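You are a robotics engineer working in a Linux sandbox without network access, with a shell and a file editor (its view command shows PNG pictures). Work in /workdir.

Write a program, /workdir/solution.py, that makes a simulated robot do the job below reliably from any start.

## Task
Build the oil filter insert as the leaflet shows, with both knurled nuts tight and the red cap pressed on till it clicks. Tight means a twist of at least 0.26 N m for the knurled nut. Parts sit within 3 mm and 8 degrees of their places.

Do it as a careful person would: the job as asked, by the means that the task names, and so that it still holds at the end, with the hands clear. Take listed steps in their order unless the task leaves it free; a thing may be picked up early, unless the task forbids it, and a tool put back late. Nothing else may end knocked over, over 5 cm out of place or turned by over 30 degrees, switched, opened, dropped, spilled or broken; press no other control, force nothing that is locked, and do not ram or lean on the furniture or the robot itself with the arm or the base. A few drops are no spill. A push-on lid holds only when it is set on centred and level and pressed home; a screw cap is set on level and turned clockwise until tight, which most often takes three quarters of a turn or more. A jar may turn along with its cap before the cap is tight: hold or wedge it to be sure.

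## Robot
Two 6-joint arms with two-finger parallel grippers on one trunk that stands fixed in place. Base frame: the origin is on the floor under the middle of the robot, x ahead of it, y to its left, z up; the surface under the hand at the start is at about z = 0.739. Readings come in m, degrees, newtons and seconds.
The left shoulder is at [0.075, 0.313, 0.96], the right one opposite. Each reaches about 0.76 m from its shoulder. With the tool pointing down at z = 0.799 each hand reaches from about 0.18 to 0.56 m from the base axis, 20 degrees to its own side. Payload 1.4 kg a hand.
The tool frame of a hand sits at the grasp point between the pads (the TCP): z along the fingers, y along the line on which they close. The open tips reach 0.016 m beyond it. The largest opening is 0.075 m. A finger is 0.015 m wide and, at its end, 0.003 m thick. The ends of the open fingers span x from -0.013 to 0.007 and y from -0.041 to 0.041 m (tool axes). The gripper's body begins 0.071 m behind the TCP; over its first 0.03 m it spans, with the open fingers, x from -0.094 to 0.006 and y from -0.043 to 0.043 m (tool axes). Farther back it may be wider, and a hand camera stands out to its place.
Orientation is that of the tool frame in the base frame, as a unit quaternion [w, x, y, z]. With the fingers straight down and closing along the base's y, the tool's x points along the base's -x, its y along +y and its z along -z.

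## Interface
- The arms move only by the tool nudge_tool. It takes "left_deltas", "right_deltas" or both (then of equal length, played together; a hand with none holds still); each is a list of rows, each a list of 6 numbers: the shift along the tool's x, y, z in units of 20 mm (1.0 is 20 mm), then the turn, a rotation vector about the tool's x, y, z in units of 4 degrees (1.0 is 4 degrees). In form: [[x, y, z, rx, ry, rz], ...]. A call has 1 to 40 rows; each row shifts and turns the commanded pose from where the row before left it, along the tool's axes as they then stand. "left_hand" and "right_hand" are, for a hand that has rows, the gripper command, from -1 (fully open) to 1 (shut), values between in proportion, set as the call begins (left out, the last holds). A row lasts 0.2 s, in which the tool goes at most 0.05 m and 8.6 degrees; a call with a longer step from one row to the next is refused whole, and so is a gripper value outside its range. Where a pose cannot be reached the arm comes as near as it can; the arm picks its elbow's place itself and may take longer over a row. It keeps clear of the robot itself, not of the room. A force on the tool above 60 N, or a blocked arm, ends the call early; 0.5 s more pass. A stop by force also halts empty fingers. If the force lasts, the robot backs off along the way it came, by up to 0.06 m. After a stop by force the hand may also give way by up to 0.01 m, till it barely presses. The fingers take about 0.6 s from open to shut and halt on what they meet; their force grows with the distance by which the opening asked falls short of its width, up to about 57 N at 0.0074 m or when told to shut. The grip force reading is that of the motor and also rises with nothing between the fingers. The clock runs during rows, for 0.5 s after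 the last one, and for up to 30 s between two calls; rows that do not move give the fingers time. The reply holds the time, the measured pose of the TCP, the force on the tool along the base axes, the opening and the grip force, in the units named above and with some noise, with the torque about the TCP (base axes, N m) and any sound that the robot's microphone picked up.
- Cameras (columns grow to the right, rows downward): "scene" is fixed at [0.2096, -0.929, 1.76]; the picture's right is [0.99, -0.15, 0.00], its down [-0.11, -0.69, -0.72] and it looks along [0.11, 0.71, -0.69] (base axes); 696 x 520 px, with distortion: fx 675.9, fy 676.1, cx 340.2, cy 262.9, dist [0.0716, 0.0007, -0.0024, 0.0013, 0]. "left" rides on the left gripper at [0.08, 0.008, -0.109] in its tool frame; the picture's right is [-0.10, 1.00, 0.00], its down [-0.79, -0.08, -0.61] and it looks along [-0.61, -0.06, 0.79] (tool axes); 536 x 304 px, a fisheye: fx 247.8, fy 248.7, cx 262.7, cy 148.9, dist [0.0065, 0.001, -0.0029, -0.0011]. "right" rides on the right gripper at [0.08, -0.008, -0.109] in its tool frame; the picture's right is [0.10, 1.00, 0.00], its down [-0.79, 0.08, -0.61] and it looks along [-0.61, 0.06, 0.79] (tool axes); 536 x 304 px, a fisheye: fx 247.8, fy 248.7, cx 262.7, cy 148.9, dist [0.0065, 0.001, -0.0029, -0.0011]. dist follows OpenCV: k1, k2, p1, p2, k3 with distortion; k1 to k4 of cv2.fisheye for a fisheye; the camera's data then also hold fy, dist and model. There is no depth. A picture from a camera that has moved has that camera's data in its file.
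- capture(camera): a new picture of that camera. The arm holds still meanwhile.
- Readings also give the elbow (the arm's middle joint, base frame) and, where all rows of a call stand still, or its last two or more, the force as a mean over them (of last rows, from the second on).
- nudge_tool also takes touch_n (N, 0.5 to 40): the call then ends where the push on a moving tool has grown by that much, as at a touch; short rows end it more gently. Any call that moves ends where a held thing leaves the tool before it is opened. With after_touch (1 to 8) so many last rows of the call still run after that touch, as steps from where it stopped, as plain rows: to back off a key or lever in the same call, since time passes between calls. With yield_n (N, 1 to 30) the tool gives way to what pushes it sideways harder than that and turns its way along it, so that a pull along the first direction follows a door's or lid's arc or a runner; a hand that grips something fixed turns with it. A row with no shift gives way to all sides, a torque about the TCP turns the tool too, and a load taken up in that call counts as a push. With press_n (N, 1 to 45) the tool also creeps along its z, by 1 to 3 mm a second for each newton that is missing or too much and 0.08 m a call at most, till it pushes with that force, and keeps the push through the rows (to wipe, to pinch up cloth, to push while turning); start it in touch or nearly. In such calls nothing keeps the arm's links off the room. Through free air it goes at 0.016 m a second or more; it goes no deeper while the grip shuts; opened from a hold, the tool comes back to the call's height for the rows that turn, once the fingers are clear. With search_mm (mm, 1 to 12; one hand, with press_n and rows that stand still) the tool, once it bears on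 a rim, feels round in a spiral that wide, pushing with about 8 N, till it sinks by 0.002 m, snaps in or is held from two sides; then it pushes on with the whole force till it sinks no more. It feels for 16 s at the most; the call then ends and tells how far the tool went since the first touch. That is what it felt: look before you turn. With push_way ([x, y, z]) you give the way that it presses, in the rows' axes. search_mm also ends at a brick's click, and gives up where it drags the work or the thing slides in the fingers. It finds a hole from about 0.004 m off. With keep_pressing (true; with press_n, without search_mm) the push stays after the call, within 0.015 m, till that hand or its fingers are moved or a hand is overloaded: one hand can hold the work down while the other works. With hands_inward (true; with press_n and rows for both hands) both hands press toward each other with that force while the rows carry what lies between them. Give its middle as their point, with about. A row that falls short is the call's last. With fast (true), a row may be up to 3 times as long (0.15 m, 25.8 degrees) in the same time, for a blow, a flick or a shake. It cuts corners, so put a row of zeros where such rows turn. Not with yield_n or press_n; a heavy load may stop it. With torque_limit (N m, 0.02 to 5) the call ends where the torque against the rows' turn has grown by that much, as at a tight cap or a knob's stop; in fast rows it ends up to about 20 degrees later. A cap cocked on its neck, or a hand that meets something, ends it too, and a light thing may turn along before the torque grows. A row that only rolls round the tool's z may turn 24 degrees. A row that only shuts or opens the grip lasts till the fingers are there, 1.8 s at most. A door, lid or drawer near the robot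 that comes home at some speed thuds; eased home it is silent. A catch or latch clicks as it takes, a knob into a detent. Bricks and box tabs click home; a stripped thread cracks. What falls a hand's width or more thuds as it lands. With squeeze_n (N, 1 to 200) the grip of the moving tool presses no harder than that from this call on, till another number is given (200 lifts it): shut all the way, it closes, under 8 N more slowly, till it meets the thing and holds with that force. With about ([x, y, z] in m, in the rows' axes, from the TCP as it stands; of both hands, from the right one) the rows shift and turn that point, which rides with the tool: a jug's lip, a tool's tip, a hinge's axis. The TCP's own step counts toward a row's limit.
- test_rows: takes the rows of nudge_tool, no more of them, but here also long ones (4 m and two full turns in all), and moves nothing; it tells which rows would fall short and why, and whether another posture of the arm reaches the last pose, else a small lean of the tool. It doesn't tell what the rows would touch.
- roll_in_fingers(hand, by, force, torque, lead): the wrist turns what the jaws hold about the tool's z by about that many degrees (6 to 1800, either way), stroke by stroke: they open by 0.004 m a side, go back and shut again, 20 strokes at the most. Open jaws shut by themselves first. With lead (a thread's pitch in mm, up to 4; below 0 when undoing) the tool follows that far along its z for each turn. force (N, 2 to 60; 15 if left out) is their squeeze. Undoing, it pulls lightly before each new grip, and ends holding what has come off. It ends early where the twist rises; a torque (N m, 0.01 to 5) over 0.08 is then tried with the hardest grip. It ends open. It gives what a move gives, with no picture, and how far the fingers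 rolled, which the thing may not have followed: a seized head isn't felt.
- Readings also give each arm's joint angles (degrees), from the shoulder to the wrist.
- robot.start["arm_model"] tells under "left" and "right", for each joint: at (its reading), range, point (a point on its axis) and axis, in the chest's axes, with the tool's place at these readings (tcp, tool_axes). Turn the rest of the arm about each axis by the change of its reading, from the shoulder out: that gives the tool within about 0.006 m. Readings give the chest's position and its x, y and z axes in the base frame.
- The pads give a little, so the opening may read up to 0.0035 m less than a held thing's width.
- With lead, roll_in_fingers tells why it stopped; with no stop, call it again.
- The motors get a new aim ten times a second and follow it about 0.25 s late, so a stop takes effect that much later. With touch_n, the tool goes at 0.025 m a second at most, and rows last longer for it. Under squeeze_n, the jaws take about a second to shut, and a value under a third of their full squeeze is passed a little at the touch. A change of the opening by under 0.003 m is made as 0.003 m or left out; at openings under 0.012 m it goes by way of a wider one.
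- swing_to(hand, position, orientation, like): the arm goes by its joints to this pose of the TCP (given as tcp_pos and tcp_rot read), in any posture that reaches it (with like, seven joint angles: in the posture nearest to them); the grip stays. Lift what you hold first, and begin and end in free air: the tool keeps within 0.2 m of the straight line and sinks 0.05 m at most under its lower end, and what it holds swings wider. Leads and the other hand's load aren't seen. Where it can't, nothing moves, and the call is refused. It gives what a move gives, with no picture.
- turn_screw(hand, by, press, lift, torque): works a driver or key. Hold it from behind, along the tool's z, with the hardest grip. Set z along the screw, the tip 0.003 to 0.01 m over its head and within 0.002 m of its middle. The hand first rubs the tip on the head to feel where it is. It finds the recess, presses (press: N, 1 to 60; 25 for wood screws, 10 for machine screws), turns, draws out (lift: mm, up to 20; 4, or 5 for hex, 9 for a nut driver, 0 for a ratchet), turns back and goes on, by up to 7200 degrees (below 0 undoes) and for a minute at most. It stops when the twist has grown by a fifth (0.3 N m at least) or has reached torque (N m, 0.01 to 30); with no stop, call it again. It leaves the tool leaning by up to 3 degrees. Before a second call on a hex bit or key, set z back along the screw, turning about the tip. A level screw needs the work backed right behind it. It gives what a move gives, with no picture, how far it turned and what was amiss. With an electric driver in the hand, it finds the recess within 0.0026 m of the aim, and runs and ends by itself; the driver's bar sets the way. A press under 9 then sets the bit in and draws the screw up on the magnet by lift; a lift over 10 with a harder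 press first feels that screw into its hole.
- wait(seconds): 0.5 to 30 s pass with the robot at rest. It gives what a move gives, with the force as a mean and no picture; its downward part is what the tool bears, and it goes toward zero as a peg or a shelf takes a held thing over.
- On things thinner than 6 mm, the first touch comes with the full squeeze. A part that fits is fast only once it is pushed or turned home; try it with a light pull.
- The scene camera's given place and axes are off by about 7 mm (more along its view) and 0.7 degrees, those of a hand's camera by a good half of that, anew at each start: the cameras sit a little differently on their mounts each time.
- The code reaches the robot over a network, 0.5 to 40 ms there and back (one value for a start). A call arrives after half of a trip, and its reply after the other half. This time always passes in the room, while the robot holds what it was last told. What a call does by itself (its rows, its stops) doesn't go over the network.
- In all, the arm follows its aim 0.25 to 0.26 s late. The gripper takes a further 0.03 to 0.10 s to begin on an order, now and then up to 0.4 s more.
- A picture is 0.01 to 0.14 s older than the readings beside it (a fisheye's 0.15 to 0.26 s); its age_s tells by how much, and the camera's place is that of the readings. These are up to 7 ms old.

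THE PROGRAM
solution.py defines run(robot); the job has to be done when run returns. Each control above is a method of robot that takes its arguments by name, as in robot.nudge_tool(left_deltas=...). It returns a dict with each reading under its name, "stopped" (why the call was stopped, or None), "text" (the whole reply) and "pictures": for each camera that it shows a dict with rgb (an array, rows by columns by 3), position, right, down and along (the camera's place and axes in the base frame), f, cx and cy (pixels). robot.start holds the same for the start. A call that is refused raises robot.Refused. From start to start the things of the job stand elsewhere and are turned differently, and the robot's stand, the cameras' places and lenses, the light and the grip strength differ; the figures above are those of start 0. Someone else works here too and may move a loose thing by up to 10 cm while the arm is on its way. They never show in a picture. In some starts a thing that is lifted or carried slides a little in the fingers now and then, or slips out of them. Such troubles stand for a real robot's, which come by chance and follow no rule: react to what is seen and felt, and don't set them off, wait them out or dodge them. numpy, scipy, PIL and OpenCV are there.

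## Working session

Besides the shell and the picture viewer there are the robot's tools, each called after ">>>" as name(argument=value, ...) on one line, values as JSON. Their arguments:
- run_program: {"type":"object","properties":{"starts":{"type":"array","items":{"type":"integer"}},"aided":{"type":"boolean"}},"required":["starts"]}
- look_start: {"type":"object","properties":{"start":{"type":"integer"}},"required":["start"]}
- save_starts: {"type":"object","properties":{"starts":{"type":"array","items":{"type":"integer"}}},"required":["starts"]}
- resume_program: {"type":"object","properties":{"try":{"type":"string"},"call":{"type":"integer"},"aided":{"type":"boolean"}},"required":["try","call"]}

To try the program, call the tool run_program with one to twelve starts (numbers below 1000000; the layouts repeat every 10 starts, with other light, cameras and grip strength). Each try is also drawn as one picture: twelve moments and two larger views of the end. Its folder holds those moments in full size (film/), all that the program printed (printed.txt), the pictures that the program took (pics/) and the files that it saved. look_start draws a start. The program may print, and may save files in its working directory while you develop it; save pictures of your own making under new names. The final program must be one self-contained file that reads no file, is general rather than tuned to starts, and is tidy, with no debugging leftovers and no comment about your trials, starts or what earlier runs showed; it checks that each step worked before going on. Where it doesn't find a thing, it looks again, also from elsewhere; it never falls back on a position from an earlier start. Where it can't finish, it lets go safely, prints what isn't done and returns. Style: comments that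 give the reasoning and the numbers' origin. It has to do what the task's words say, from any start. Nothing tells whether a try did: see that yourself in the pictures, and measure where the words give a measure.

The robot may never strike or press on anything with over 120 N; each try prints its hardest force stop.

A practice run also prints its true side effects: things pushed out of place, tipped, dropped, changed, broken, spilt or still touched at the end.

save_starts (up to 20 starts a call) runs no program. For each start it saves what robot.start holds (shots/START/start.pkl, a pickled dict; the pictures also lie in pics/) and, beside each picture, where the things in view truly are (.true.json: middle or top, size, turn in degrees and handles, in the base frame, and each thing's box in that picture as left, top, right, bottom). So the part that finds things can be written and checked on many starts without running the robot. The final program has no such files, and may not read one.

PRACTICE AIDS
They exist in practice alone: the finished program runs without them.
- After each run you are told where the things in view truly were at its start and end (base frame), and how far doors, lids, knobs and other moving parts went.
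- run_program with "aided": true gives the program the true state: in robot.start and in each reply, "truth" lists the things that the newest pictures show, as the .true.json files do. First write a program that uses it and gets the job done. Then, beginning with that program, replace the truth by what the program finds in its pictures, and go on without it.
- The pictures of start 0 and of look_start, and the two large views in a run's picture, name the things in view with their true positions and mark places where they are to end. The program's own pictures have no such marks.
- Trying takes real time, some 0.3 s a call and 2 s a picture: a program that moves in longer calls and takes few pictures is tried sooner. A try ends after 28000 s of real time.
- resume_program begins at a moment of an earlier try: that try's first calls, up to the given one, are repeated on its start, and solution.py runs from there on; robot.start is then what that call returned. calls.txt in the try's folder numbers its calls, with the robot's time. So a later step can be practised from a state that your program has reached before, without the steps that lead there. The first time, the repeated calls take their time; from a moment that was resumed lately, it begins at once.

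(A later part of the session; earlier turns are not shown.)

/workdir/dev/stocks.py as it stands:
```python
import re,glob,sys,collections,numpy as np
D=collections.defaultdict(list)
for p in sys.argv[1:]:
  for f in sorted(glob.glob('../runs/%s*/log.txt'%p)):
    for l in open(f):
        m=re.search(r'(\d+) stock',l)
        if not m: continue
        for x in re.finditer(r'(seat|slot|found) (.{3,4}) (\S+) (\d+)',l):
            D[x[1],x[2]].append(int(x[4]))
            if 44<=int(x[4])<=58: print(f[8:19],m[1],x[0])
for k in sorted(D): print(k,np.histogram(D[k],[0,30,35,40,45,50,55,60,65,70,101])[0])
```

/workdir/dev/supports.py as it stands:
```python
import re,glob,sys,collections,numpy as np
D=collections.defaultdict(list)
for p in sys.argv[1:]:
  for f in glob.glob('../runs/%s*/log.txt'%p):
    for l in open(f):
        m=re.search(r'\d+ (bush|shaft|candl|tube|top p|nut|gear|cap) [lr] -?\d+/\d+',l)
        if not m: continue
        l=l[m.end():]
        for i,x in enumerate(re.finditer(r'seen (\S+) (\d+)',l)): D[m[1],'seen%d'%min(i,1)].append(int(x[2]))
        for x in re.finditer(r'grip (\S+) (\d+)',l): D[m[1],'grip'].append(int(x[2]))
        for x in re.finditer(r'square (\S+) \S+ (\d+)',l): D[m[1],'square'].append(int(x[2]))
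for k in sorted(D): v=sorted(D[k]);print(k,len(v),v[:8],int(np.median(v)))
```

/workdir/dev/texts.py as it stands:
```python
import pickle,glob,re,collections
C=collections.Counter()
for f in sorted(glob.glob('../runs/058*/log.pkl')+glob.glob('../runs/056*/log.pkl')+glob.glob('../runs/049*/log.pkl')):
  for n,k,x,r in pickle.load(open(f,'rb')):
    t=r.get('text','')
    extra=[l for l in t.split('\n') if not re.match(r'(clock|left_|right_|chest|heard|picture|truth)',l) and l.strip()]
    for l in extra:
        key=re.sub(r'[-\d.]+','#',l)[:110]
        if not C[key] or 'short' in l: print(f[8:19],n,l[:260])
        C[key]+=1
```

>>> run_program(starts=[72,73,74,75,76,77,78,79,80,81], aided=true)

```text
start 72: the program ran to its end; ended at 1827 s after 872 calls; force stops 0; side effects: none; picture: runs/059_start72/film.png
truly, at the start (base frame, m): filter candle middle [0.449, 0.291, 0.804], turned -92.0 degrees; filter candle middle [0.505, 0.288, 0.804], turned -92.0 degrees; filter candle middle [0.447, 0.235, 0.804], turned -92.0 degrees; filter candle middle [0.503, 0.232, 0.804], turned -92.0 degrees; filter candle middle [0.492, -0.105, 0.804], turned -83.0 degrees; filter candle middle [0.548, -0.098, 0.804], turned -83.0 degrees; filter candle middle [0.5, -0.161, 0.804], turned -83.0 degrees; filter candle middle [0.555, -0.154, 0.804], turned -83.0 degrees; distance tube middle [0.525, 0.481, 0.815], turned -101.0 degrees; distance tube middle [0.503, 0.367, 0.815], turned -101.0 degrees; bronze bush middle [0.426, 0.449, 0.747], turned -129.0 degrees; drive shaft middle [0.514, 0.424, 0.819], turned -101.0 degrees; top plate middle [0.529, -0.278, 0.744], turned -88.0 degrees; gear wheel middle [0.393, -0.076, 0.74], turned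 79.0 degrees; retaining cap middle [0.583, 0.219, 0.74], turned 79.0 degrees; knurled nut middle [0.527, -0.04, 0.741], turned 82.0 degrees
truly, at the end (base frame, m): filter candle middle [0.527, 0.115, 0.82], turned -78.0 degrees; filter candle middle [0.529, 0.019, 0.82], turned -118.0 degrees; filter candle middle [0.506, 0.048, 0.82], turned -133.0 degrees; filter candle middle [0.598, 0.117, 0.82], turned -103.0 degrees; filter candle middle [0.62, 0.088, 0.82], turned -83.0 degrees; filter candle middle [0.621, 0.051, 0.82], turned -63.0 degrees; filter candle middle [0.506, 0.085, 0.82], turned -59.0 degrees; filter candle middle [0.6, 0.021, 0.82], turned -69.0 degrees; distance tube middle [0.565, 0.008, 0.823], turned -138.0 degrees; distance tube middle [0.561, 0.129, 0.823], turned -166.0 degrees; bronze bush middle [0.563, 0.067, 0.77], turned -169.0 degrees; top plate middle [0.563, 0.068, 0.884], turned -89.0 degrees; gear wheel middle [0.563, 0.067, 0.903], turned 90.0 degrees; retaining cap middle [0.563, 0.067, 0.918], turned 64.0 degrees; knurled nut middle [0.565, 0.008, 0.887], turned 14.0 degrees; knurled nut middle [0.562, 0.128, 0.887], turned -64.0 degrees
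The oil filter insert is built.

start 73: the program ran to its end; ended at 1868 s after 866 calls; force stops 0; side effects: none; picture: runs/059_start73/film.png
truly, at the start (base frame, m): filter candle middle [0.373, 0.377, 0.802], turned -79.0 degrees; filter candle middle [0.428, 0.388, 0.802], turned -79.0 degrees; filter candle middle [0.384, 0.322, 0.802], turned -79.0 degrees; filter candle middle [0.439, 0.333, 0.802], turned -79.0 degrees; filter candle middle [0.471, -0.008, 0.802], turned -88.0 degrees; filter candle middle [0.527, -0.006, 0.802], turned -88.0 degrees; filter candle middle [0.474, -0.064, 0.802], turned -88.0 degrees; filter candle middle [0.53, -0.062, 0.802], turned -88.0 degrees; distance tube middle [0.377, 0.578, 0.813], turned -94.0 degrees; distance tube middle [0.368, 0.463, 0.813], turned -94.0 degrees; bronze bush middle [0.527, 0.344, 0.745], turned 39.0 degrees; drive shaft middle [0.372, 0.52, 0.817], turned -94.0 degrees; top plate middle [0.593, -0.191, 0.742], turned 13.0 degrees; gear wheel middle [0.355, -0.099, 0.738], turned -98.0 degrees; retaining cap middle [0.247, 0.508, 0.738], turned -43.0 degrees; knurled nut middle [0.426, -0.25, 0.739], turned -118.0 degrees
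truly, at the end (base frame, m): filter candle middle [0.529, 0.127, 0.818], turned -86.0 degrees; filter candle middle [0.502, 0.193, 0.818], turned -131.0 degrees; filter candle middle [0.508, 0.096, 0.818], turned -105.0 degrees; filter candle middle [0.526, 0.165, 0.818], turned -101.0 degrees; filter candle middle [0.431, 0.188, 0.818], turned -56.0 degrees; filter candle middle [0.414, 0.12, 0.818], turned -118.0 degrees; filter candle middle [0.438, 0.091, 0.818], turned -82.0 degrees; filter candle middle [0.411, 0.156, 0.818], turned -72.0 degrees; distance tube middle [0.466, 0.201, 0.821], turned -136.0 degrees; bronze bush middle [0.47, 0.142, 0.768], turned 120.0 degrees; drive shaft middle [0.47, 0.141, 0.837], turned -38.0 degrees; top plate middle [0.469, 0.142, 0.882], turned 94.0 degrees; gear wheel middle [0.47, 0.141, 0.9], turned -128.0 degrees; retaining cap middle [0.47, 0.141, 0.916], turned -138.0 degrees; knurled nut middle [0.474, 0.082, 0.885], turned -85.0 degrees; knurled nut middle [0.466, 0.202, 0.885], turned 63.0 degrees
Looking again, since the top plate slipped out of the fingers.
The oil filter insert is built.

start 74: the program ran to its end; ended at 2324 s after 1000 calls; force stops 1, the hardest at 88 N; side effects: none; picture: runs/059_start74/film.png
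truly, at the start (base frame, m): filter candle middle [0.325, 0.239, 0.807], turned -107.0 degrees; filter candle middle [0.378, 0.223, 0.807], turned -107.0 degrees; filter candle middle [0.308, 0.186, 0.807], turned -107.0 degrees; filter candle middle [0.362, 0.169, 0.807], turned -107.0 degrees; filter candle middle [0.452, -0.162, 0.807], turned -92.0 degrees; filter candle middle [0.508, -0.164, 0.807], turned -92.0 degrees; filter candle middle [0.45, -0.218, 0.807], turned -92.0 degrees; filter candle middle [0.506, -0.22, 0.807], turned -92.0 degrees; distance tube middle [0.415, 0.426, 0.818], turned -75.0 degrees; distance tube middle [0.444, 0.314, 0.818], turned -75.0 degrees; bronze bush middle [0.561, 0.118, 0.75], turned -82.0 degrees; drive shaft middle [0.43, 0.37, 0.822], turned -75.0 degrees; top plate middle [0.439, -0.354, 0.747], turned -99.0 degrees; gear wheel middle [0.305, -0.095, 0.743], turned -133.0 degrees; retaining cap middle [0.326, 0.014, 0.743], turned -164.0 degrees; knurled nut middle [0.303, -0.349, 0.744], turned 39.0 degrees
truly, at the end (base frame, m): filter candle middle [0.325, 0.239, 0.807], turned -107.0 degrees; filter candle middle [0.378, 0.223, 0.807], turned -107.0 degrees; filter candle middle [0.308, 0.186, 0.807], turned -107.0 degrees; filter candle middle [0.362, 0.169, 0.807], turned -107.0 degrees; filter candle middle [0.452, -0.162, 0.807], turned -92.0 degrees; filter candle middle [0.508, -0.164, 0.807], turned -92.0 degrees; filter candle middle [0.45, -0.218, 0.807], turned -92.0 degrees; filter candle middle [0.506, -0.22, 0.807], turned -92.0 degrees; distance tube middle [0.415, 0.426, 0.818], turned -75.0 degrees; distance tube middle [0.444, 0.314, 0.818], turned -75.0 degrees; bronze bush middle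 [0.477, -0.004, 0.773], turned -126.0 degrees; drive shaft middle [0.615, 0.008, 0.762], turned 149.0 degrees; top plate middle [0.439, -0.354, 0.747], turned -99.0 degrees; knurled nut middle [0.303, -0.349, 0.744], turned 39.0 degrees; knurled nut middle [0.273, 0.094, 0.744], turned 96.0 degrees; red hydraulic hose middle [0.339, -0.473, 0.741]
Looking again, since the left arm was stopped in row 2 (left hand): the force on the tool passed its limit at 88 N (the readings are from after the stop); the commanded pose is now the measured one.
Looking again, since the left arm fell short.
Found a stray bush.
Found a stray shaft.
Looking again, since the bush does not go in.
Found a stray bush.
Found a stray shaft.
Looking again, since no hand can bring a shaft to its place.
Found a stray shaft.
Looking again, since no hand can bring a shaft to its place.
Found a stray shaft.
Looking again, since no hand can bring a shaft to its place.
Found a stray shaft.
Looking again, since no hand can bring a shaft to its place.
Found a stray shaft.
Looking again, since no hand can bring a shaft to its place.
Found a stray shaft.
Looking again, since no hand can bring a shaft to its place.
Found a stray shaft.
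Looking again, since no hand can bring a shaft to its place.
Found a stray shaft.
Looking again, since no hand can bring a shaft to its place.
Giving up: too many attempts at the shaft.
Not done: shaft, candle, candle, candle, candle, candle, candle, candle, candle, tube, tube, top plate, nut, nut, gear, cap.

start 75: the program ran to its end; ended at 2329 s after 1152 calls; force stops 0; side effects: none; picture: runs/059_start75/film.png
truly, at the start (base frame, m): filter candle middle [0.449, 0.222, 0.809], turned -86.0 degrees; filter candle middle [0.504, 0.227, 0.809], turned -86.0 degrees; filter candle middle [0.453, 0.167, 0.809], turned -86.0 degrees; filter candle middle [0.509, 0.171, 0.809], turned -86.0 degrees; filter candle middle [0.376, -0.137, 0.809], turned -101.0 degrees; filter candle middle [0.431, -0.148, 0.809], turned -101.0 degrees; filter candle middle [0.365, -0.192, 0.809], turned -101.0 degrees; filter candle middle [0.42, -0.203, 0.809], turned -101.0 degrees; distance tube middle [0.472, 0.423, 0.819], turned -123.0 degrees; distance tube middle [0.408, 0.326, 0.819], turned -123.0 degrees; bronze bush middle [0.608, 0.251, 0.752], turned -173.0 degrees; drive shaft middle [0.44, 0.374, 0.823], turned -123.0 degrees; top plate middle [0.529, -0.34, 0.748], turned 98.0 degrees; gear wheel middle [0.367, 0.057, 0.744], turned 125.0 degrees; retaining cap middle [0.385, 0.173, 0.745], turned -123.0 degrees; knurled nut middle [0.578, 0.191, 0.745], turned 106.0 degrees
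truly, at the end (base frame, m): filter candle middle [0.598, 0.031, 0.825], turned -114.0 degrees; filter candle middle [0.578, 0.062, 0.825], turned -99.0 degrees; filter candle middle [0.596, -0.005, 0.825], turned -89.0 degrees; filter candle middle [0.507, 0.067, 0.825], turned -69.0 degrees; filter candle middle [0.502, -0.029, 0.825], turned -138.0 degrees; filter candle middle [0.482, 0.002, 0.825], turned -94.0 degrees; filter candle middle [0.572, -0.033, 0.825], turned -94.0 degrees; filter candle middle [0.484, 0.039, 0.825], turned -79.0 degrees; distance tube middle [0.536, -0.043, 0.827], turned 178.0 degrees; distance tube middle [0.544, 0.076, 0.827], turned 167.0 degrees; bronze bush middle [0.539, 0.017, 0.775], turned -159.0 degrees; drive shaft middle [0.539, 0.017, 0.843], turned -129.0 degrees; top plate middle [0.539, 0.017, 0.888], turned 86.0 degrees; gear wheel middle [0.539, 0.016, 0.907], turned 140.0 degrees; retaining cap middle [0.539, 0.017, 0.922], turned -148.0 degrees; knurled nut middle [0.543, 0.077, 0.891], turned 81.0 degrees
Looking again, since the gear is not where it should be.
Looking again, since the gear is held so that it cannot be set in.
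The oil filter insert is built.

start 76: the program ran to its end; ended at 2094 s after 1003 calls; force stops 0; side effects: none; picture: runs/059_start76/film.png
truly, at the start (base frame, m): filter candle middle [0.467, 0.229, 0.809], turned -103.0 degrees; filter candle middle [0.521, 0.217, 0.809], turned -103.0 degrees; filter candle middle [0.454, 0.174, 0.809], turned -103.0 degrees; filter candle middle [0.509, 0.162, 0.809], turned -103.0 degrees; filter candle middle [0.424, -0.158, 0.809], turned -87.0 degrees; filter candle middle [0.48, -0.155, 0.809], turned -87.0 degrees; filter candle middle [0.427, -0.214, 0.809], turned -87.0 degrees; filter candle middle [0.483, -0.211, 0.809], turned -87.0 degrees; distance tube middle [0.567, 0.418, 0.82], turned -94.0 degrees; distance tube middle [0.559, 0.302, 0.82], turned -94.0 degrees; bronze bush middle [0.383, 0.063, 0.752], turned -48.0 degrees; drive shaft middle [0.563, 0.36, 0.824], turned -94.0 degrees; top plate middle [0.616, -0.349, 0.748], turned 3.0 degrees; gear wheel middle [0.385, -0.041, 0.744], turned -11.0 degrees; retaining cap middle [0.467, 0.347, 0.745], turned -15.0 degrees; knurled nut middle [0.456, 0.099, 0.745], turned 171.0 degrees
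truly, at the end (base frame, m): filter candle middle [0.514, 0.008, 0.825], turned -122.0 degrees; filter candle middle [0.608, 0.035, 0.825], turned -117.0 degrees; filter candle middle [0.537, 0.038, 0.825], turned -82.0 degrees; filter candle middle [0.513, -0.029, 0.825], turned -92.0 degrees; filter candle middle [0.628, 0.004, 0.825], turned -82.0 degrees; filter candle middle [0.627, -0.033, 0.825], turned -67.0 degrees; filter candle middle [0.533, -0.06, 0.825], turned -102.0 degrees; filter candle middle [0.604, -0.063, 0.825], turned -77.0 degrees; distance tube middle [0.573, 0.047, 0.828], turned -173.0 degrees; distance tube middle [0.569, -0.073, 0.828], turned -105.0 degrees; bronze bush middle [0.571, -0.013, 0.775], turned -74.0 degrees; drive shaft middle [0.571, -0.013, 0.844], turned -92.0 degrees; top plate middle [0.57, -0.013, 0.889], turned 87.0 degrees; gear wheel middle [0.571, -0.013, 0.907], turned 0.0 degrees; retaining cap middle [0.571, -0.013, 0.922], turned -50.0 degrees; knurled nut middle [0.573, 0.048, 0.892], turned 162.0 degrees
Looking again, since the nut is not where it should be.
Looking again, since the left arm was stopped in row 16 (left hand): the arm was blocked; the commanded pose is now the measured one.
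The oil filter insert is built.

start 77: the program ran to its end; ended at 8031 s after 2799 calls; force stops 0; side effects: none; picture: runs/059_start77/film.png
truly, at the start (base frame, m): filter candle middle [0.372, 0.3, 0.815], turned -92.0 degrees; filter candle middle [0.428, 0.298, 0.815], turned -92.0 degrees; filter candle middle [0.37, 0.244, 0.815], turned -92.0 degrees; filter candle middle [0.426, 0.242, 0.815], turned -92.0 degrees; filter candle middle [0.489, -0.063, 0.815], turned -73.0 degrees; filter candle middle [0.543, -0.047, 0.815], turned -73.0 degrees; filter candle middle [0.506, -0.117, 0.815], turned -73.0 degrees; filter candle middle [0.56, -0.1, 0.815], turned -73.0 degrees; distance tube middle [0.535, 0.511, 0.825], turned -84.0 degrees; distance tube middle [0.547, 0.396, 0.825], turned -84.0 degrees; bronze bush middle [0.33, 0.011, 0.758], turned 0.0 degrees; drive shaft middle [0.541, 0.454, 0.83], turned -84.0 degrees; top plate middle [0.496, -0.264, 0.754], turned 108.0 degrees; gear wheel middle [0.347, -0.24, 0.75], turned 151.0 degrees; retaining cap middle [0.577, 0.26, 0.751], turned 59.0 degrees; knurled nut middle [0.427, -0.043, 0.751], turned 101.0 degrees
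truly, at the end (base frame, m): filter candle middle [0.532, -0.386, 0.754], turned 91.0 degrees; filter candle middle [0.483, 0.138, 0.831], turned -43.0 degrees; filter candle middle [0.649, -0.263, 0.754], turned -8.0 degrees; filter candle middle [0.553, 0.145, 0.831], turned 167.0 degrees; filter candle middle [0.233, -0.013, 0.057], turned 82.0 degrees; filter candle middle [0.43, -0.01, 0.754], turned 22.0 degrees; filter candle middle [0.563, 0.049, 0.831], turned 56.0 degrees; filter candle middle [0.464, 0.106, 0.831], turned -45.0 degrees; distance tube middle [0.529, 0.033, 0.833], turned 153.0 degrees; distance tube middle [0.516, 0.153, 0.833], turned -49.0 degrees; bronze bush middle [0.581, 0.078, 0.797], turned -41.0 degrees; drive shaft middle [0.414, 0.201, 0.753], turned -44.0 degrees; top plate middle [0.456, -0.303, 0.754], turned 104.0 degrees; gear wheel middle [0.347, -0.24, 0.75], turned 151.0 degrees; retaining cap middle [0.577, 0.26, 0.751], turned 59.0 degrees; knurled nut middle [0.418, -0.045, 0.751], turned 103.0 degrees
Looking again, since the top plate does not sit right in the fingers.
Found a stray bush.
Found a stray shaft.
Found a stray candle.
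Found a stray candle.
Found a stray top plate.
Found a stray shaft.
Found a stray candle.
Found a stray candle.
Looking again, since no hand can bring a bush to its place.
Found a stray shaft.
Found a stray candle.
Found a stray candle.
Found a stray top plate.
Found a stray shaft.
Found a stray candle.
Found a stray candle.
Found a stray top plate.
Looking again, since no hand can bring a bush to its place.
Found a stray shaft.
Found a stray candle.
Found a stray candle.
Found a stray top plate.
Found a stray shaft.
Found a stray candle.
Found a stray candle.
Found a stray top plate.
Looking again, since no hand can bring a bush to its place.
Found a stray shaft.
Found a stray candle.
Found a stray candle.
Found a stray top plate.
Found a stray shaft.
Found a stray candle.
Found a stray candle.
Looking again, since no hand can bring a bush to its place.
Found a stray shaft.
Found a stray candle.
Found a stray shaft.
Found a stray candle.
Looking again, since no hand can bring a bush to its place.
Found a stray shaft.
Found a stray candle.
Found a stray candle.
Found a stray top plate.
Found a stray shaft.
Found a stray candle.
Found a stray candle.
Found a stray candle.
Found a stray top plate.
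Looking again, since no hand can bring a bush to its place.
Found a stray shaft.
Found a stray shaft.
Found a stray candle.
Found a stray candle.
Found a stray candle.
Looking again, since no hand can bring a bush to its place.
Found a stray shaft.
Found a stray candle.
Found a stray candle.
Found a stray shaft.
Found a stray candle.
Looking again, since no hand can bring a bush to its place.
Giving up: too many attempts at the bush.
Not done: bush, shaft, candle, candle, candle, candle, top plate, nut, nut, gear, cap.

start 78: the program ran to its end; ended at 2118 s after 869 calls; force stops 2, the hardest at 80 N; side effects: none; picture: runs/059_start78/film.png
truly, at the start (base frame, m): filter candle middle [0.413, 0.223, 0.81], turned -73.0 degrees; filter candle middle [0.467, 0.239, 0.81], turned -73.0 degrees; filter candle middle [0.429, 0.169, 0.81], turned -73.0 degrees; filter candle middle [0.483, 0.185, 0.81], turned -73.0 degrees; filter candle middle [0.418, -0.133, 0.81], turned -87.0 degrees; filter candle middle [0.474, -0.13, 0.81], turned -87.0 degrees; filter candle middle [0.421, -0.189, 0.81], turned -87.0 degrees; filter candle middle [0.477, -0.186, 0.81], turned -87.0 degrees; distance tube middle [0.525, 0.437, 0.821], turned -58.0 degrees; distance tube middle [0.587, 0.339, 0.821], turned -58.0 degrees; bronze bush middle [0.427, 0.379, 0.753], turned 179.0 degrees; drive shaft middle [0.556, 0.388, 0.825], turned -58.0 degrees; top plate middle [0.53, -0.344, 0.749], turned -73.0 degrees; gear wheel middle [0.339, -0.216, 0.745], turned 96.0 degrees; retaining cap middle [0.321, 0.046, 0.746], turned 51.0 degrees; knurled nut middle [0.345, -0.008, 0.746], turned 63.0 degrees
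truly, at the end (base frame, m): filter candle middle [0.413, 0.223, 0.81], turned -73.0 degrees; filter candle middle [0.467, 0.239, 0.81], turned -73.0 degrees; filter candle middle [0.429, 0.169, 0.81], turned -73.0 degrees; filter candle middle [0.483, 0.185, 0.81], turned -73.0 degrees; filter candle middle [0.418, -0.133, 0.81], turned -87.0 degrees; filter candle middle [0.474, -0.13, 0.81], turned -87.0 degrees; filter candle middle [0.421, -0.189, 0.81], turned -87.0 degrees; filter candle middle [0.477, -0.186, 0.81], turned -87.0 degrees; distance tube middle [0.527, 0.433, 0.821], turned -59.0 degrees; distance tube middle [0.587, 0.334, 0.821], turned -59.0 degrees; bronze bush middle [0.51, 0.001, 0.776], turned -164.0 degrees; drive shaft middle [0.396, 0.3, 0.749], turned 102.0 degrees; top plate middle [0.53, -0.344, 0.749], turned -73.0 degrees; gear wheel middle [0.339, -0.216, 0.745], turned 96.0 degrees; retaining cap middle [0.321, 0.046, 0.746], turned 51.0 degrees; knurled nut middle [0.345, -0.008, 0.746], turned 63.0 degrees
Looking again, since the left arm was stopped in row 1 (left hand): the force on the tool passed its limit at 80 N (the readings are from after the stop); the commanded pose is now the measured one.
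Found a stray shaft.
Looking again, since the shaft is not where it should be.
Found a stray shaft.
Looking again, since the shaft is not where it should be.
Found a stray shaft.
Looking again, since the shaft is not where it should be.
Found a stray shaft.
Looking again, since the shaft does not sit right in the fingers.
Found a stray bush.
Found a stray shaft.
Looking again, since the shaft is not where it should be.
Looking again, since no loose shaft is to be seen.
Found a stray shaft.
Looking again, since the shaft is not where it should be.
Found a stray shaft.
Giving up: too many attempts at the shaft.
Not done: shaft, candle, candle, candle, candle, candle, candle, candle, candle, tube, tube, top plate, nut, nut, gear, cap.

start 79: the program ran to its end; ended at 2590 s after 1015 calls; force stops 4, the hardest at 60 N; side effects: none; picture: runs/059_start79/film.png
truly, at the start (base frame, m): filter candle middle [0.502, 0.186, 0.812], turned -86.0 degrees; filter candle middle [0.558, 0.19, 0.812], turned -86.0 degrees; filter candle middle [0.506, 0.13, 0.812], turned -86.0 degrees; filter candle middle [0.562, 0.134, 0.812], turned -86.0 degrees; filter candle middle [0.382, -0.18, 0.812], turned -78.0 degrees; filter candle middle [0.437, -0.168, 0.812], turned -78.0 degrees; filter candle middle [0.394, -0.235, 0.812], turned -78.0 degrees; filter candle middle [0.448, -0.223, 0.812], turned -78.0 degrees; distance tube middle [0.493, 0.395, 0.823], turned -54.0 degrees; distance tube middle [0.561, 0.302, 0.823], turned -54.0 degrees; bronze bush middle [0.394, 0.274, 0.755], turned -54.0 degrees; drive shaft middle [0.527, 0.348, 0.827], turned -54.0 degrees; top plate middle [0.648, -0.341, 0.751], turned -169.0 degrees; gear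 wheel middle [0.503, -0.373, 0.747], turned -107.0 degrees; retaining cap middle [0.446, -0.061, 0.748], turned -177.0 degrees; knurled nut middle [0.482, 0.067, 0.748], turned -161.0 degrees
truly, at the end (base frame, m): filter candle middle [0.502, 0.189, 0.812], turned -84.0 degrees; filter candle middle [0.557, 0.195, 0.812], turned -84.0 degrees; filter candle middle [0.507, 0.133, 0.812], turned -84.0 degrees; filter candle middle [0.563, 0.14, 0.812], turned -73.0 degrees; filter candle middle [0.382, -0.18, 0.812], turned -78.0 degrees; filter candle middle [0.437, -0.168, 0.812], turned -78.0 degrees; filter candle middle [0.394, -0.235, 0.812], turned -78.0 degrees; filter candle middle [0.448, -0.223, 0.812], turned -78.0 degrees; distance tube middle [0.491, 0.395, 0.823], turned -54.0 degrees; distance tube middle [0.559, 0.301, 0.823], turned -54.0 degrees; bronze bush middle [0.579, 0.013, 0.796], turned 153.0 degrees; drive shaft middle [0.668, 0.004, 0.75], turned 175.0 degrees; top plate middle [0.648, -0.341, 0.751], turned -169.0 degrees; gear wheel middle [0.503, -0.373, 0.747], turned -107.0 degrees; retaining cap middle [0.446, -0.061, 0.748], turned -177.0 degrees; knurled nut middle [0.484, 0.067, 0.748], turned -162.0 degrees
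Looking again, since the left arm was stopped in row 4 (left hand): the force on the tool passed its limit at 60 N (the readings are from after the stop); the commanded pose is now the measured one.
Found a stray shaft.
Looking again, since the shaft is not where it should be.
Found a stray bush.
Found a stray shaft.
Looking again, since no hand can bring a bush to its place.
Found a stray shaft.
Looking again, since the shaft is held so that it cannot be set in.
Found a stray bush.
Found a stray shaft.
Looking again, since the right arm was stopped in row 1 (right hand): the force on the tool passed its limit at 60 N (the readings are from after the stop); the commanded pose is now the measured one.
Found a stray bush.
Found a stray shaft.
Looking again, since the right arm was stopped in row 6 (right hand): the force on the tool passed its limit at 60 N (the readings are from after the stop); the commanded pose is now the measured one.
Found a stray bush.
Found a stray shaft.
Looking again, since the right arm was stopped in row 6 (right hand): the force on the tool passed its limit at 60 N (the readings are from after the stop); the commanded pose is now the measured one.
Found a stray bush.
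Found a stray shaft.
Looking again, since something keeps the hand from the bush.
Found a stray bush.
Found a stray shaft.
Looking again, since something keeps the hand from the bush.
Found a stray bush.
Found a stray shaft.
Looking again, since something keeps the hand from the bush.
Found a stray bush.
Found a stray shaft.
Looking again, since the bush does not sit right in the fingers.
Giving up: too many attempts at the bush.
Not done: bush, shaft, candle, candle, candle, candle, candle, candle, candle, candle, tube, tube, top plate, nut, nut, gear, cap.

start 80: the program ran to its end; ended at 1724 s after 810 calls; force stops 0; side effects: none; picture: runs/059_start80/film.png
truly, at the start (base frame, m): filter candle middle [0.41, 0.287, 0.811], turned -86.0 degrees; filter candle middle [0.465, 0.291, 0.811], turned -86.0 degrees; filter candle middle [0.414, 0.231, 0.811], turned -86.0 degrees; filter candle middle [0.47, 0.235, 0.811], turned -86.0 degrees; filter candle middle [0.38, -0.123, 0.811], turned -89.0 degrees; filter candle middle [0.436, -0.122, 0.811], turned -89.0 degrees; filter candle middle [0.381, -0.179, 0.811], turned -89.0 degrees; filter candle middle [0.437, -0.178, 0.811], turned -89.0 degrees; distance tube middle [0.312, 0.464, 0.821], turned -84.0 degrees; distance tube middle [0.324, 0.348, 0.821], turned -84.0 degrees; bronze bush middle [0.312, 0.239, 0.754], turned -147.0 degrees; drive shaft middle [0.318, 0.406, 0.826], turned -84.0 degrees; top plate middle [0.48, -0.3, 0.75], turned -93.0 degrees; gear wheel middle [0.312, 0.013, 0.746], turned 176.0 degrees; retaining cap middle [0.409, 0.397, 0.747], turned -70.0 degrees; knurled nut middle [0.315, -0.076, 0.747], turned -8.0 degrees
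truly, at the end (base frame, m): filter candle middle [0.505, 0.102, 0.827], turned -115.0 degrees; filter candle middle [0.435, 0.097, 0.827], turned -70.0 degrees; filter candle middle [0.53, 0.073, 0.827], turned -121.0 degrees; filter candle middle [0.442, 0.0, 0.827], turned -101.0 degrees; filter candle middle [0.532, 0.037, 0.827], turned -71.0 degrees; filter candle middle [0.416, 0.065, 0.827], turned -56.0 degrees; filter candle middle [0.418, 0.029, 0.827], turned -81.0 degrees; filter candle middle [0.513, 0.005, 0.827], turned -71.0 degrees; distance tube middle [0.47, 0.111, 0.829], turned -100.0 degrees; distance tube middle [0.478, -0.009, 0.829], turned -131.0 degrees; bronze bush middle [0.474, 0.051, 0.777], turned -151.0 degrees; top plate middle [0.473, 0.051, 0.891], turned -86.0 degrees; gear wheel middle [0.474, 0.05, 0.909], turned -177.0 degrees; retaining cap middle [0.474, 0.05, 0.924], turned -120.0 degrees; knurled nut middle [0.469, 0.111, 0.894], turned 20.0 degrees; knurled nut middle [0.478, -0.009, 0.894], turned 159.0 degrees
The oil filter insert is built.

start 81: the program ran to its end; ended at 9006 s after 3069 calls; force stops 1, the hardest at 870 N; side effects: cf candle on the floor; cf bush on the floor; cf shaft on the floor; picture: runs/059_start81/film.png
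truly, at the start (base frame, m): filter candle middle [0.487, 0.209, 0.806], turned -94.0 degrees; filter candle middle [0.543, 0.205, 0.806], turned -94.0 degrees; filter candle middle [0.484, 0.153, 0.806], turned -94.0 degrees; filter candle middle [0.54, 0.149, 0.806], turned -94.0 degrees; filter candle middle [0.498, -0.123, 0.806], turned -103.0 degrees; filter candle middle [0.552, -0.135, 0.806], turned -103.0 degrees; filter candle middle [0.485, -0.177, 0.806], turned -103.0 degrees; filter candle middle [0.54, -0.19, 0.806], turned -103.0 degrees; distance tube middle [0.491, 0.444, 0.816], turned -116.0 degrees; distance tube middle [0.439, 0.34, 0.816], turned -116.0 degrees; bronze bush middle [0.631, 0.158, 0.749], turned -132.0 degrees; drive shaft middle [0.465, 0.392, 0.82], turned -116.0 degrees; top plate middle [0.524, -0.329, 0.745], turned -96.0 degrees; gear wheel middle [0.376, -0.211, 0.741], turned -92.0 degrees; retaining cap middle [0.686, 0.289, 0.742], turned 158.0 degrees; knurled nut middle [0.408, 0.106, 0.742], turned -160.0 degrees
truly, at the end (base frame, m): filter candle middle [0.568, 0.046, 0.827], turned -80.0 degrees; filter candle middle [0.517, -0.01, 0.823], turned -143.0 degrees; filter candle middle [0.626, 0.046, 0.822], turned -90.0 degrees; filter candle middle [0.549, -0.046, 0.822], turned -136.0 degrees; filter candle middle [0.693, -0.026, 0.745], turned -9.0 degrees; filter candle middle [0.646, 0.014, 0.822], turned -54.0 degrees; filter candle middle [0.619, -0.051, 0.822], turned -96.0 degrees; distance tube middle [0.583, -0.06, 0.824], turned -163.0 degrees; distance tube middle [0.591, 0.06, 0.824], turned -179.0 degrees; bronze bush middle [0.195, 2.835, 0.012], turned 25.0 degrees; top plate middle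 [0.823, 1.847, 0.745], turned -152.0 degrees; gear wheel middle [0.376, -0.211, 0.741], turned -92.0 degrees; retaining cap middle [0.686, 0.289, 0.742], turned 158.0 degrees; knurled nut middle [0.404, -0.142, 0.742], turned 104.0 degrees; shaft holder middle [0.464, 0.391, 0.762], turned -116.0 degrees; red hydraulic hose middle [0.43, -0.533, 0.739]
Looking again, since the top plate slipped out of the fingers.
Looking again, since the right arm fell short.
Found a stray shaft.
Found a stray candle.
Found a stray candle.
Found a stray shaft.
Found a stray candle.
Found a stray candle.
Found a stray top plate.
Looking again, since no loose bush is to be seen.
Found a stray bush.
Found a stray shaft.
Found a stray candle.
Found a stray shaft.
Found a stray candle.
Found a stray top plate.
Looking again, since no loose bush is to be seen.
Found a stray bush.
Found a stray shaft.
Found a stray candle.
Found a stray shaft.
Found a stray candle.
Found a stray candle.
Found a stray candle.
Looking again, since no loose bush is to be seen.
Found a stray shaft.
Found a stray candle.
Found a stray shaft.
Found a stray candle.
Looking again, since no loose bush is to be seen.
Found a stray shaft.
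Found a stray candle.
Found a stray shaft.
Found a stray candle.
Found a stray top plate.
Looking again, since no loose bush is to be seen.
Found a stray shaft.
Found a stray candle.
Found a stray shaft.
Found a stray candle.
Looking again, since no loose bush is to be seen.
Found a stray shaft.
Found a stray candle.
Found a stray top plate.
Found a stray shaft.
Found a stray candle.
Found a stray candle.
Found a stray top plate.
Looking again, since no loose bush is to be seen.
Found a stray shaft.
Found a stray candle.
Found a stray candle.
Found a stray shaft.
Found a stray candle.
Found a stray candle.
Found a stray candle.
Found a stray candle.
Found a stray top plate.
Looking again, since no loose bush is to be seen.
Giving up: too many attempts at the bush.
Not done: bush, shaft, candle, candle, candle, candle, top plate, nut, nut, gear, cap.
```

```bash
cd /workdir; cd dev; python3 t92.py 059; for s in 74 78 79; do grep -m1 " shaft " ../runs/059_start$s/log.txt | cut -c1-300; done; grep -m1 " shaft " ../runs/058_start62/log.txt | cut -c1-300; for s in 77 81; do grep -m1 -E "^[0-9]+ top p" ../runs/059_start$s/log.txt | cut -c1-400; done; cat t50.py t70.py
```

```text
059/72 
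059/73 573(+422)t0 b9 s6 dz0/0; 782(+631)t0 b139 s145 dz0/0 STOP
059/74 160(+9)d0 b18 s11 dz21/-47 open STOP
059/75 159(+5)d17 b23 s54 dz0/2
059/76 
059/77 523(+369)t28 b27 s19 dz17/17
059/78 161(+6)d0 b65 s37 dz1/8; 166(+11)[] b30 s6 dz1/-9
059/79 161(+7)d0 b94 s13 dz0/0 STOP; 165(+11)[] b1 s51 dz0/-16
059/80 
059/81 521(+364)t0 b132 s40 dz1/2
136 shaft l 25/92  seen 1.1,-0.7,-0.5 82 at -1.2,0.5,-1.1 grip 0.1,-0.4,-0.9 85 B grip 0.1,-0.0,-0.2 76 B hover 0.2,0.5,30.8 end 0.7,-1.0,0.3 askew 0.32 askew 0.21 TROUBLE 160 the left arm was stopped in row 2 (left hand): the force on the tool passed its limit at 88 N (the readings are from after t
136 shaft l 25/92  seen -1.3,-1.7,0.4 78 at -0.1,-0.1,0.9 grip -0.2,-0.1,0.3 72  grip -0.0,-0.1,0.1 74  grip -0.1,0.1,0.1 66 B hover -0.4,0.5,29.3 end 0.6,-0.3,0.5 askew 2.57 TROUBLE 162 the left arm was stopped in row 1 (left hand): the force on the tool passed its limit at 80 N (the readings are f
136 shaft l 45/70  seen -0.3,-0.0,0.4 75 at 1.1,-0.9,0.1 grip -0.3,-0.1,0.3 86  grip 0.3,-0.0,-0.3 81  grip 0.1,-0.2,-0.2 86 B hover -0.2,-0.5,29.0 end 0.7,-0.1,0.5 TROUBLE 161 the left arm was stopped in row 4 (left hand): the force on the tool passed its limit at 60 N (the readings are from after 
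264 shaft l 30/92  seen 0.4,0.7,-0.4 79 at 0.7,0.5,-0.1 grip 0.2,-0.3,-0.7 81  grip 0.0,-0.0,-0.2 78  grip 0.0,0.2,-0.1 80 B hover -0.4,-0.2,28.8 end 0.2,0.5,0.6 askew 0.22 TROUBLE 291 the shaft slipped out of the fingers
503 top p r 50/15  seen 1.1,0.5,0.6 86 at 0.3,-0.3,0.1 grip 0.3,0.4,0.0 82  grip 0.0,0.0,0.0 79  hover -0.1,1.1,38.7 caught 2.1,-0.5,7.5 grip -0.3,-0.0,-1.9 77  end -1.3,-0.9,9.0 grip -3.7,-1.5,-3.6 34  TROUBLE 531 the top plate does not sit right in the fingers
500 top p r 45/15  seen -0.2,1.7,1.2 90 at -0.7,0.3,-0.4 grip -0.1,0.2,0.1 91  grip 0.0,0.0,-0.1 88  hover -0.6,-0.3,37.0 end 0.4,-0.3,0.8 TROUBLE 522 the top plate slipped out of the fingers
import pickle,sys
run=sys.argv[1];lo,hi=map(int,sys.argv[2:4]);names=sys.argv[4].split(',');last=None
for n,k,a,r in pickle.load(open('../runs/%s/log.pkl'%run,'rb')):
    if lo<=n<=hi and r.get('truth'):
        cur=[(t['centre'],t.get('yaw'),t.get('tilt')) for t in r['truth'] if any(w in t['name'] for w in names)]
        if cur!=last: print(n,k[:5],*cur)
        last=cur
import pickle,sys
run=sys.argv[1];lo,hi=map(int,sys.argv[2:4]);last=None
for n,k,a,r in pickle.load(open('../runs/%s/log.pkl'%run,'rb')):
    if lo<=n<=hi and r.get('truth'):
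        cur=[(t['name'][:8],tuple(t['centre']),t.get('yaw'),t.get('tilt')) for t in r['truth']]
        seen=globals().setdefault('S',set());new=[c for c in cur if c not in seen];seen|=set(cur)
        h=[x for x in('left','right') if x+'_deltas' in a]
        if last: print(n,k[:4],*[(x[0],len(a[x+'_deltas']),r[x+'_tcp_pos'],r[x+'_width']) for x in h],*new[:3],(r.get('stopped') or '')[:60],r.get('heard') or '')
        last=cur
```

```bash
cd /workdir; for r in 049 056 058 059; do for f in runs/${r}_start*/log.txt; do echo -n "${f:5:3}/${f:14:2} "; grep -E "[0-9]+ shaft [lr].*hover" $f | head -1 | sed -E 's/.*(shaft [lr] \S+).*(hover.*)/\1 \2/' | cut -c1-150; done; done | grep shaft
```

```text
049/40 shaft l 25/92 hover -1.0,0.7,27.8 end -0.2,0.1,1.7 askew 0.16 seen 0.1,-0.7,-0.1 74
049/41 shaft l 45/70 hover -0.2,-0.6,29.3 end 1.1,-0.4,0.8 askew 0.40 askew 0.32 askew 0.23 askew 0.13 seen 0.4,-0.9,0.2 88
049/42 shaft l 30/92 hover 2.2,-0.2,33.5 end 1.2,-0.2,0.6 askew 0.30 askew 0.12 seen 0.4,-0.9,0.2 73
049/43 shaft l 25/92 hover 0.4,-0.4,29.1 end 1.6,0.2,0.6 askew 0.11 seen 0.8,0.2,0.1 84
049/44 shaft l 25/92 hover 0.8,-0.1,30.7 end 1.1,0.0,0.0 askew 0.10 seen 0.1,-0.4,-0.4 79
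049/45 shaft l 40/92 hover 0.4,-0.3,29.2 end 0.9,-0.4,0.3 askew 0.11 seen 1.4,-1.2,-0.6 88
049/46 049/47 shaft l 25/92 hover 0.1,-0.2,28.7 end 0.7,-0.6,0.3 askew 0.18 seen -0.2,0.0,-0.5 83
049/48 shaft l 25/92 hover 0.2,-0.9,28.8 end 0.4,-0.8,0.4 askew 0.08 seen -0.3,-0.9,-0.3 80
049/49 shaft l 45/70 hover -0.2,-0.2,29.3 TROUBLE 157 the left arm was stopped in row 5 (left hand): the force on the tool passed its limit at 151 N (the rea
056/50 shaft l 25/92 hover 0.4,-1.8,28.2 end 1.4,-0.4,0.7 askew 0.20 seen 1.6,0.2,-0.1 78
056/51 shaft l 40/92 hover 1.7,0.2,27.7 end 0.4,-0.3,2.3 askew 0.08 seen -0.3,-0.6,-0.9 78
056/52 shaft l 115/70 hover 0.2,0.7,3.1 end 0.8,-0.2,1.6 askew 0.29 askew 0.23 askew 0.08 sought shaf -172.1,343.0,9.8 92 60
056/53 shaft l 65/70 hover 0.0,-0.2,28.9 end 1.4,-0.2,0.0 askew 0.17 seen 0.6,-0.2,-0.4 88
056/54 shaft l 25/92 hover 0.4,0.8,29.2 end -0.2,-0.5,0.3 askew 0.21 seen 0.2,-0.8,-0.7 84
056/55 shaft l 40/92 hover -0.9,-0.6,28.8 end 1.0,0.6,-0.6 askew 0.14 seen 1.0,-0.3,-0.7 86
056/56 056/57 056/58 shaft l 25/92 hover 0.3,0.4,29.4 end -0.3,-0.4,2.4 askew 0.12 seen -1.2,0.2,0.2 80
056/59 shaft l 45/70 hover -0.5,0.4,27.9 end 0.4,-0.6,0.4 askew 0.33 askew 0.09 seen 0.0,-1.2,0.1 86
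058/62 shaft l 30/92 hover -0.4,-0.2,28.8 end 0.2,0.5,0.6 askew 0.22 TROUBLE 291 the shaft slipped out of the fingers
058/63 shaft l 25/92 hover -0.6,0.4,29.9 end 1.5,-0.8,0.1 askew 0.21 seen 1.0,-0.8,-0.4 81
058/64 shaft l 25/92 hover -0.7,0.8,27.9 end 0.2,-0.9,0.1 askew 0.16 seen -0.4,-0.7,-0.5 85
058/65 058/66 shaft l 45/70 hover 0.0,0.1,29.0 end 0.8,-0.2,0.3 askew 0.14 seen 0.1,0.6,0.3 90
058/67 shaft l 25/92 hover 0.8,-0.2,29.5 end 0.2,-0.6,-0.0 askew 0.13 seen 0.1,-1.5,-0.8 76
058/68 058/69 058/70 shaft l 25/92 hover -0.4,0.2,28.1 end 1.1,-0.1,0.0 askew 0.12 seen 0.6,-0.0,-0.5 74
058/71 shaft l 60/70 hover 1.0,-1.2,29.7 end 1.9,0.5,0.5 askew 0.49 askew 0.21 seen -1.3,0.1,0.2 86
059/72 shaft l 30/92 hover 0.1,0.1,30.1 end -0.4,-1.2,0.1 askew 0.11 seen -0.3,-0.7,0.0 82
059/73 shaft l 25/92 hover -0.2,-0.1,29.1 end 1.3,-0.6,0.2 askew 0.20 seen 1.2,0.0,-0.1 85
059/74 shaft l 25/92 hover 0.2,0.5,30.8 end 0.7,-1.0,0.3 askew 0.32 askew 0.21 TROUBLE 160 the left arm was stopped in row 2 (left hand): the force on the to
059/75 shaft l 40/92 hover 0.6,-0.0,30.0 end 1.4,-1.6,1.1 askew 0.15 seen 0.4,-0.9,-0.4 82
059/76 shaft l 45/70 hover -1.1,-0.6,27.2 end 0.5,0.8,0.7 askew 0.31 askew 0.18 seen 0.7,-0.2,0.4 81
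059/77 shaft l 25/92 hover -0.1,-0.0,31.2 end 0.3,-0.3,0.3 askew 0.03 seen 0.5,-0.5,-0.6 79
059/78 shaft l 25/92 hover -0.4,0.5,29.3 end 0.6,-0.3,0.5 askew 2.57 TROUBLE 162 the left arm was stopped in row 1 (left hand): the force on the tool passed 
059/79 shaft l 45/70 hover -0.2,-0.5,29.0 end 0.7,-0.1,0.5 TROUBLE 161 the left arm was stopped in row 4 (left hand): the force on the tool passed its limit 
059/80 shaft l 25/92 hover -0.8,0.4,29.7 end 1.0,-1.0,-0.3 askew 0.16 seen 0.2,-1.2,-0.5 84
059/81 shaft l 40/92 hover -0.4,-0.6,28.7 end 0.4,-1.3,0.2 askew 0.14 seen 0.2,-1.6,-0.1 81
```

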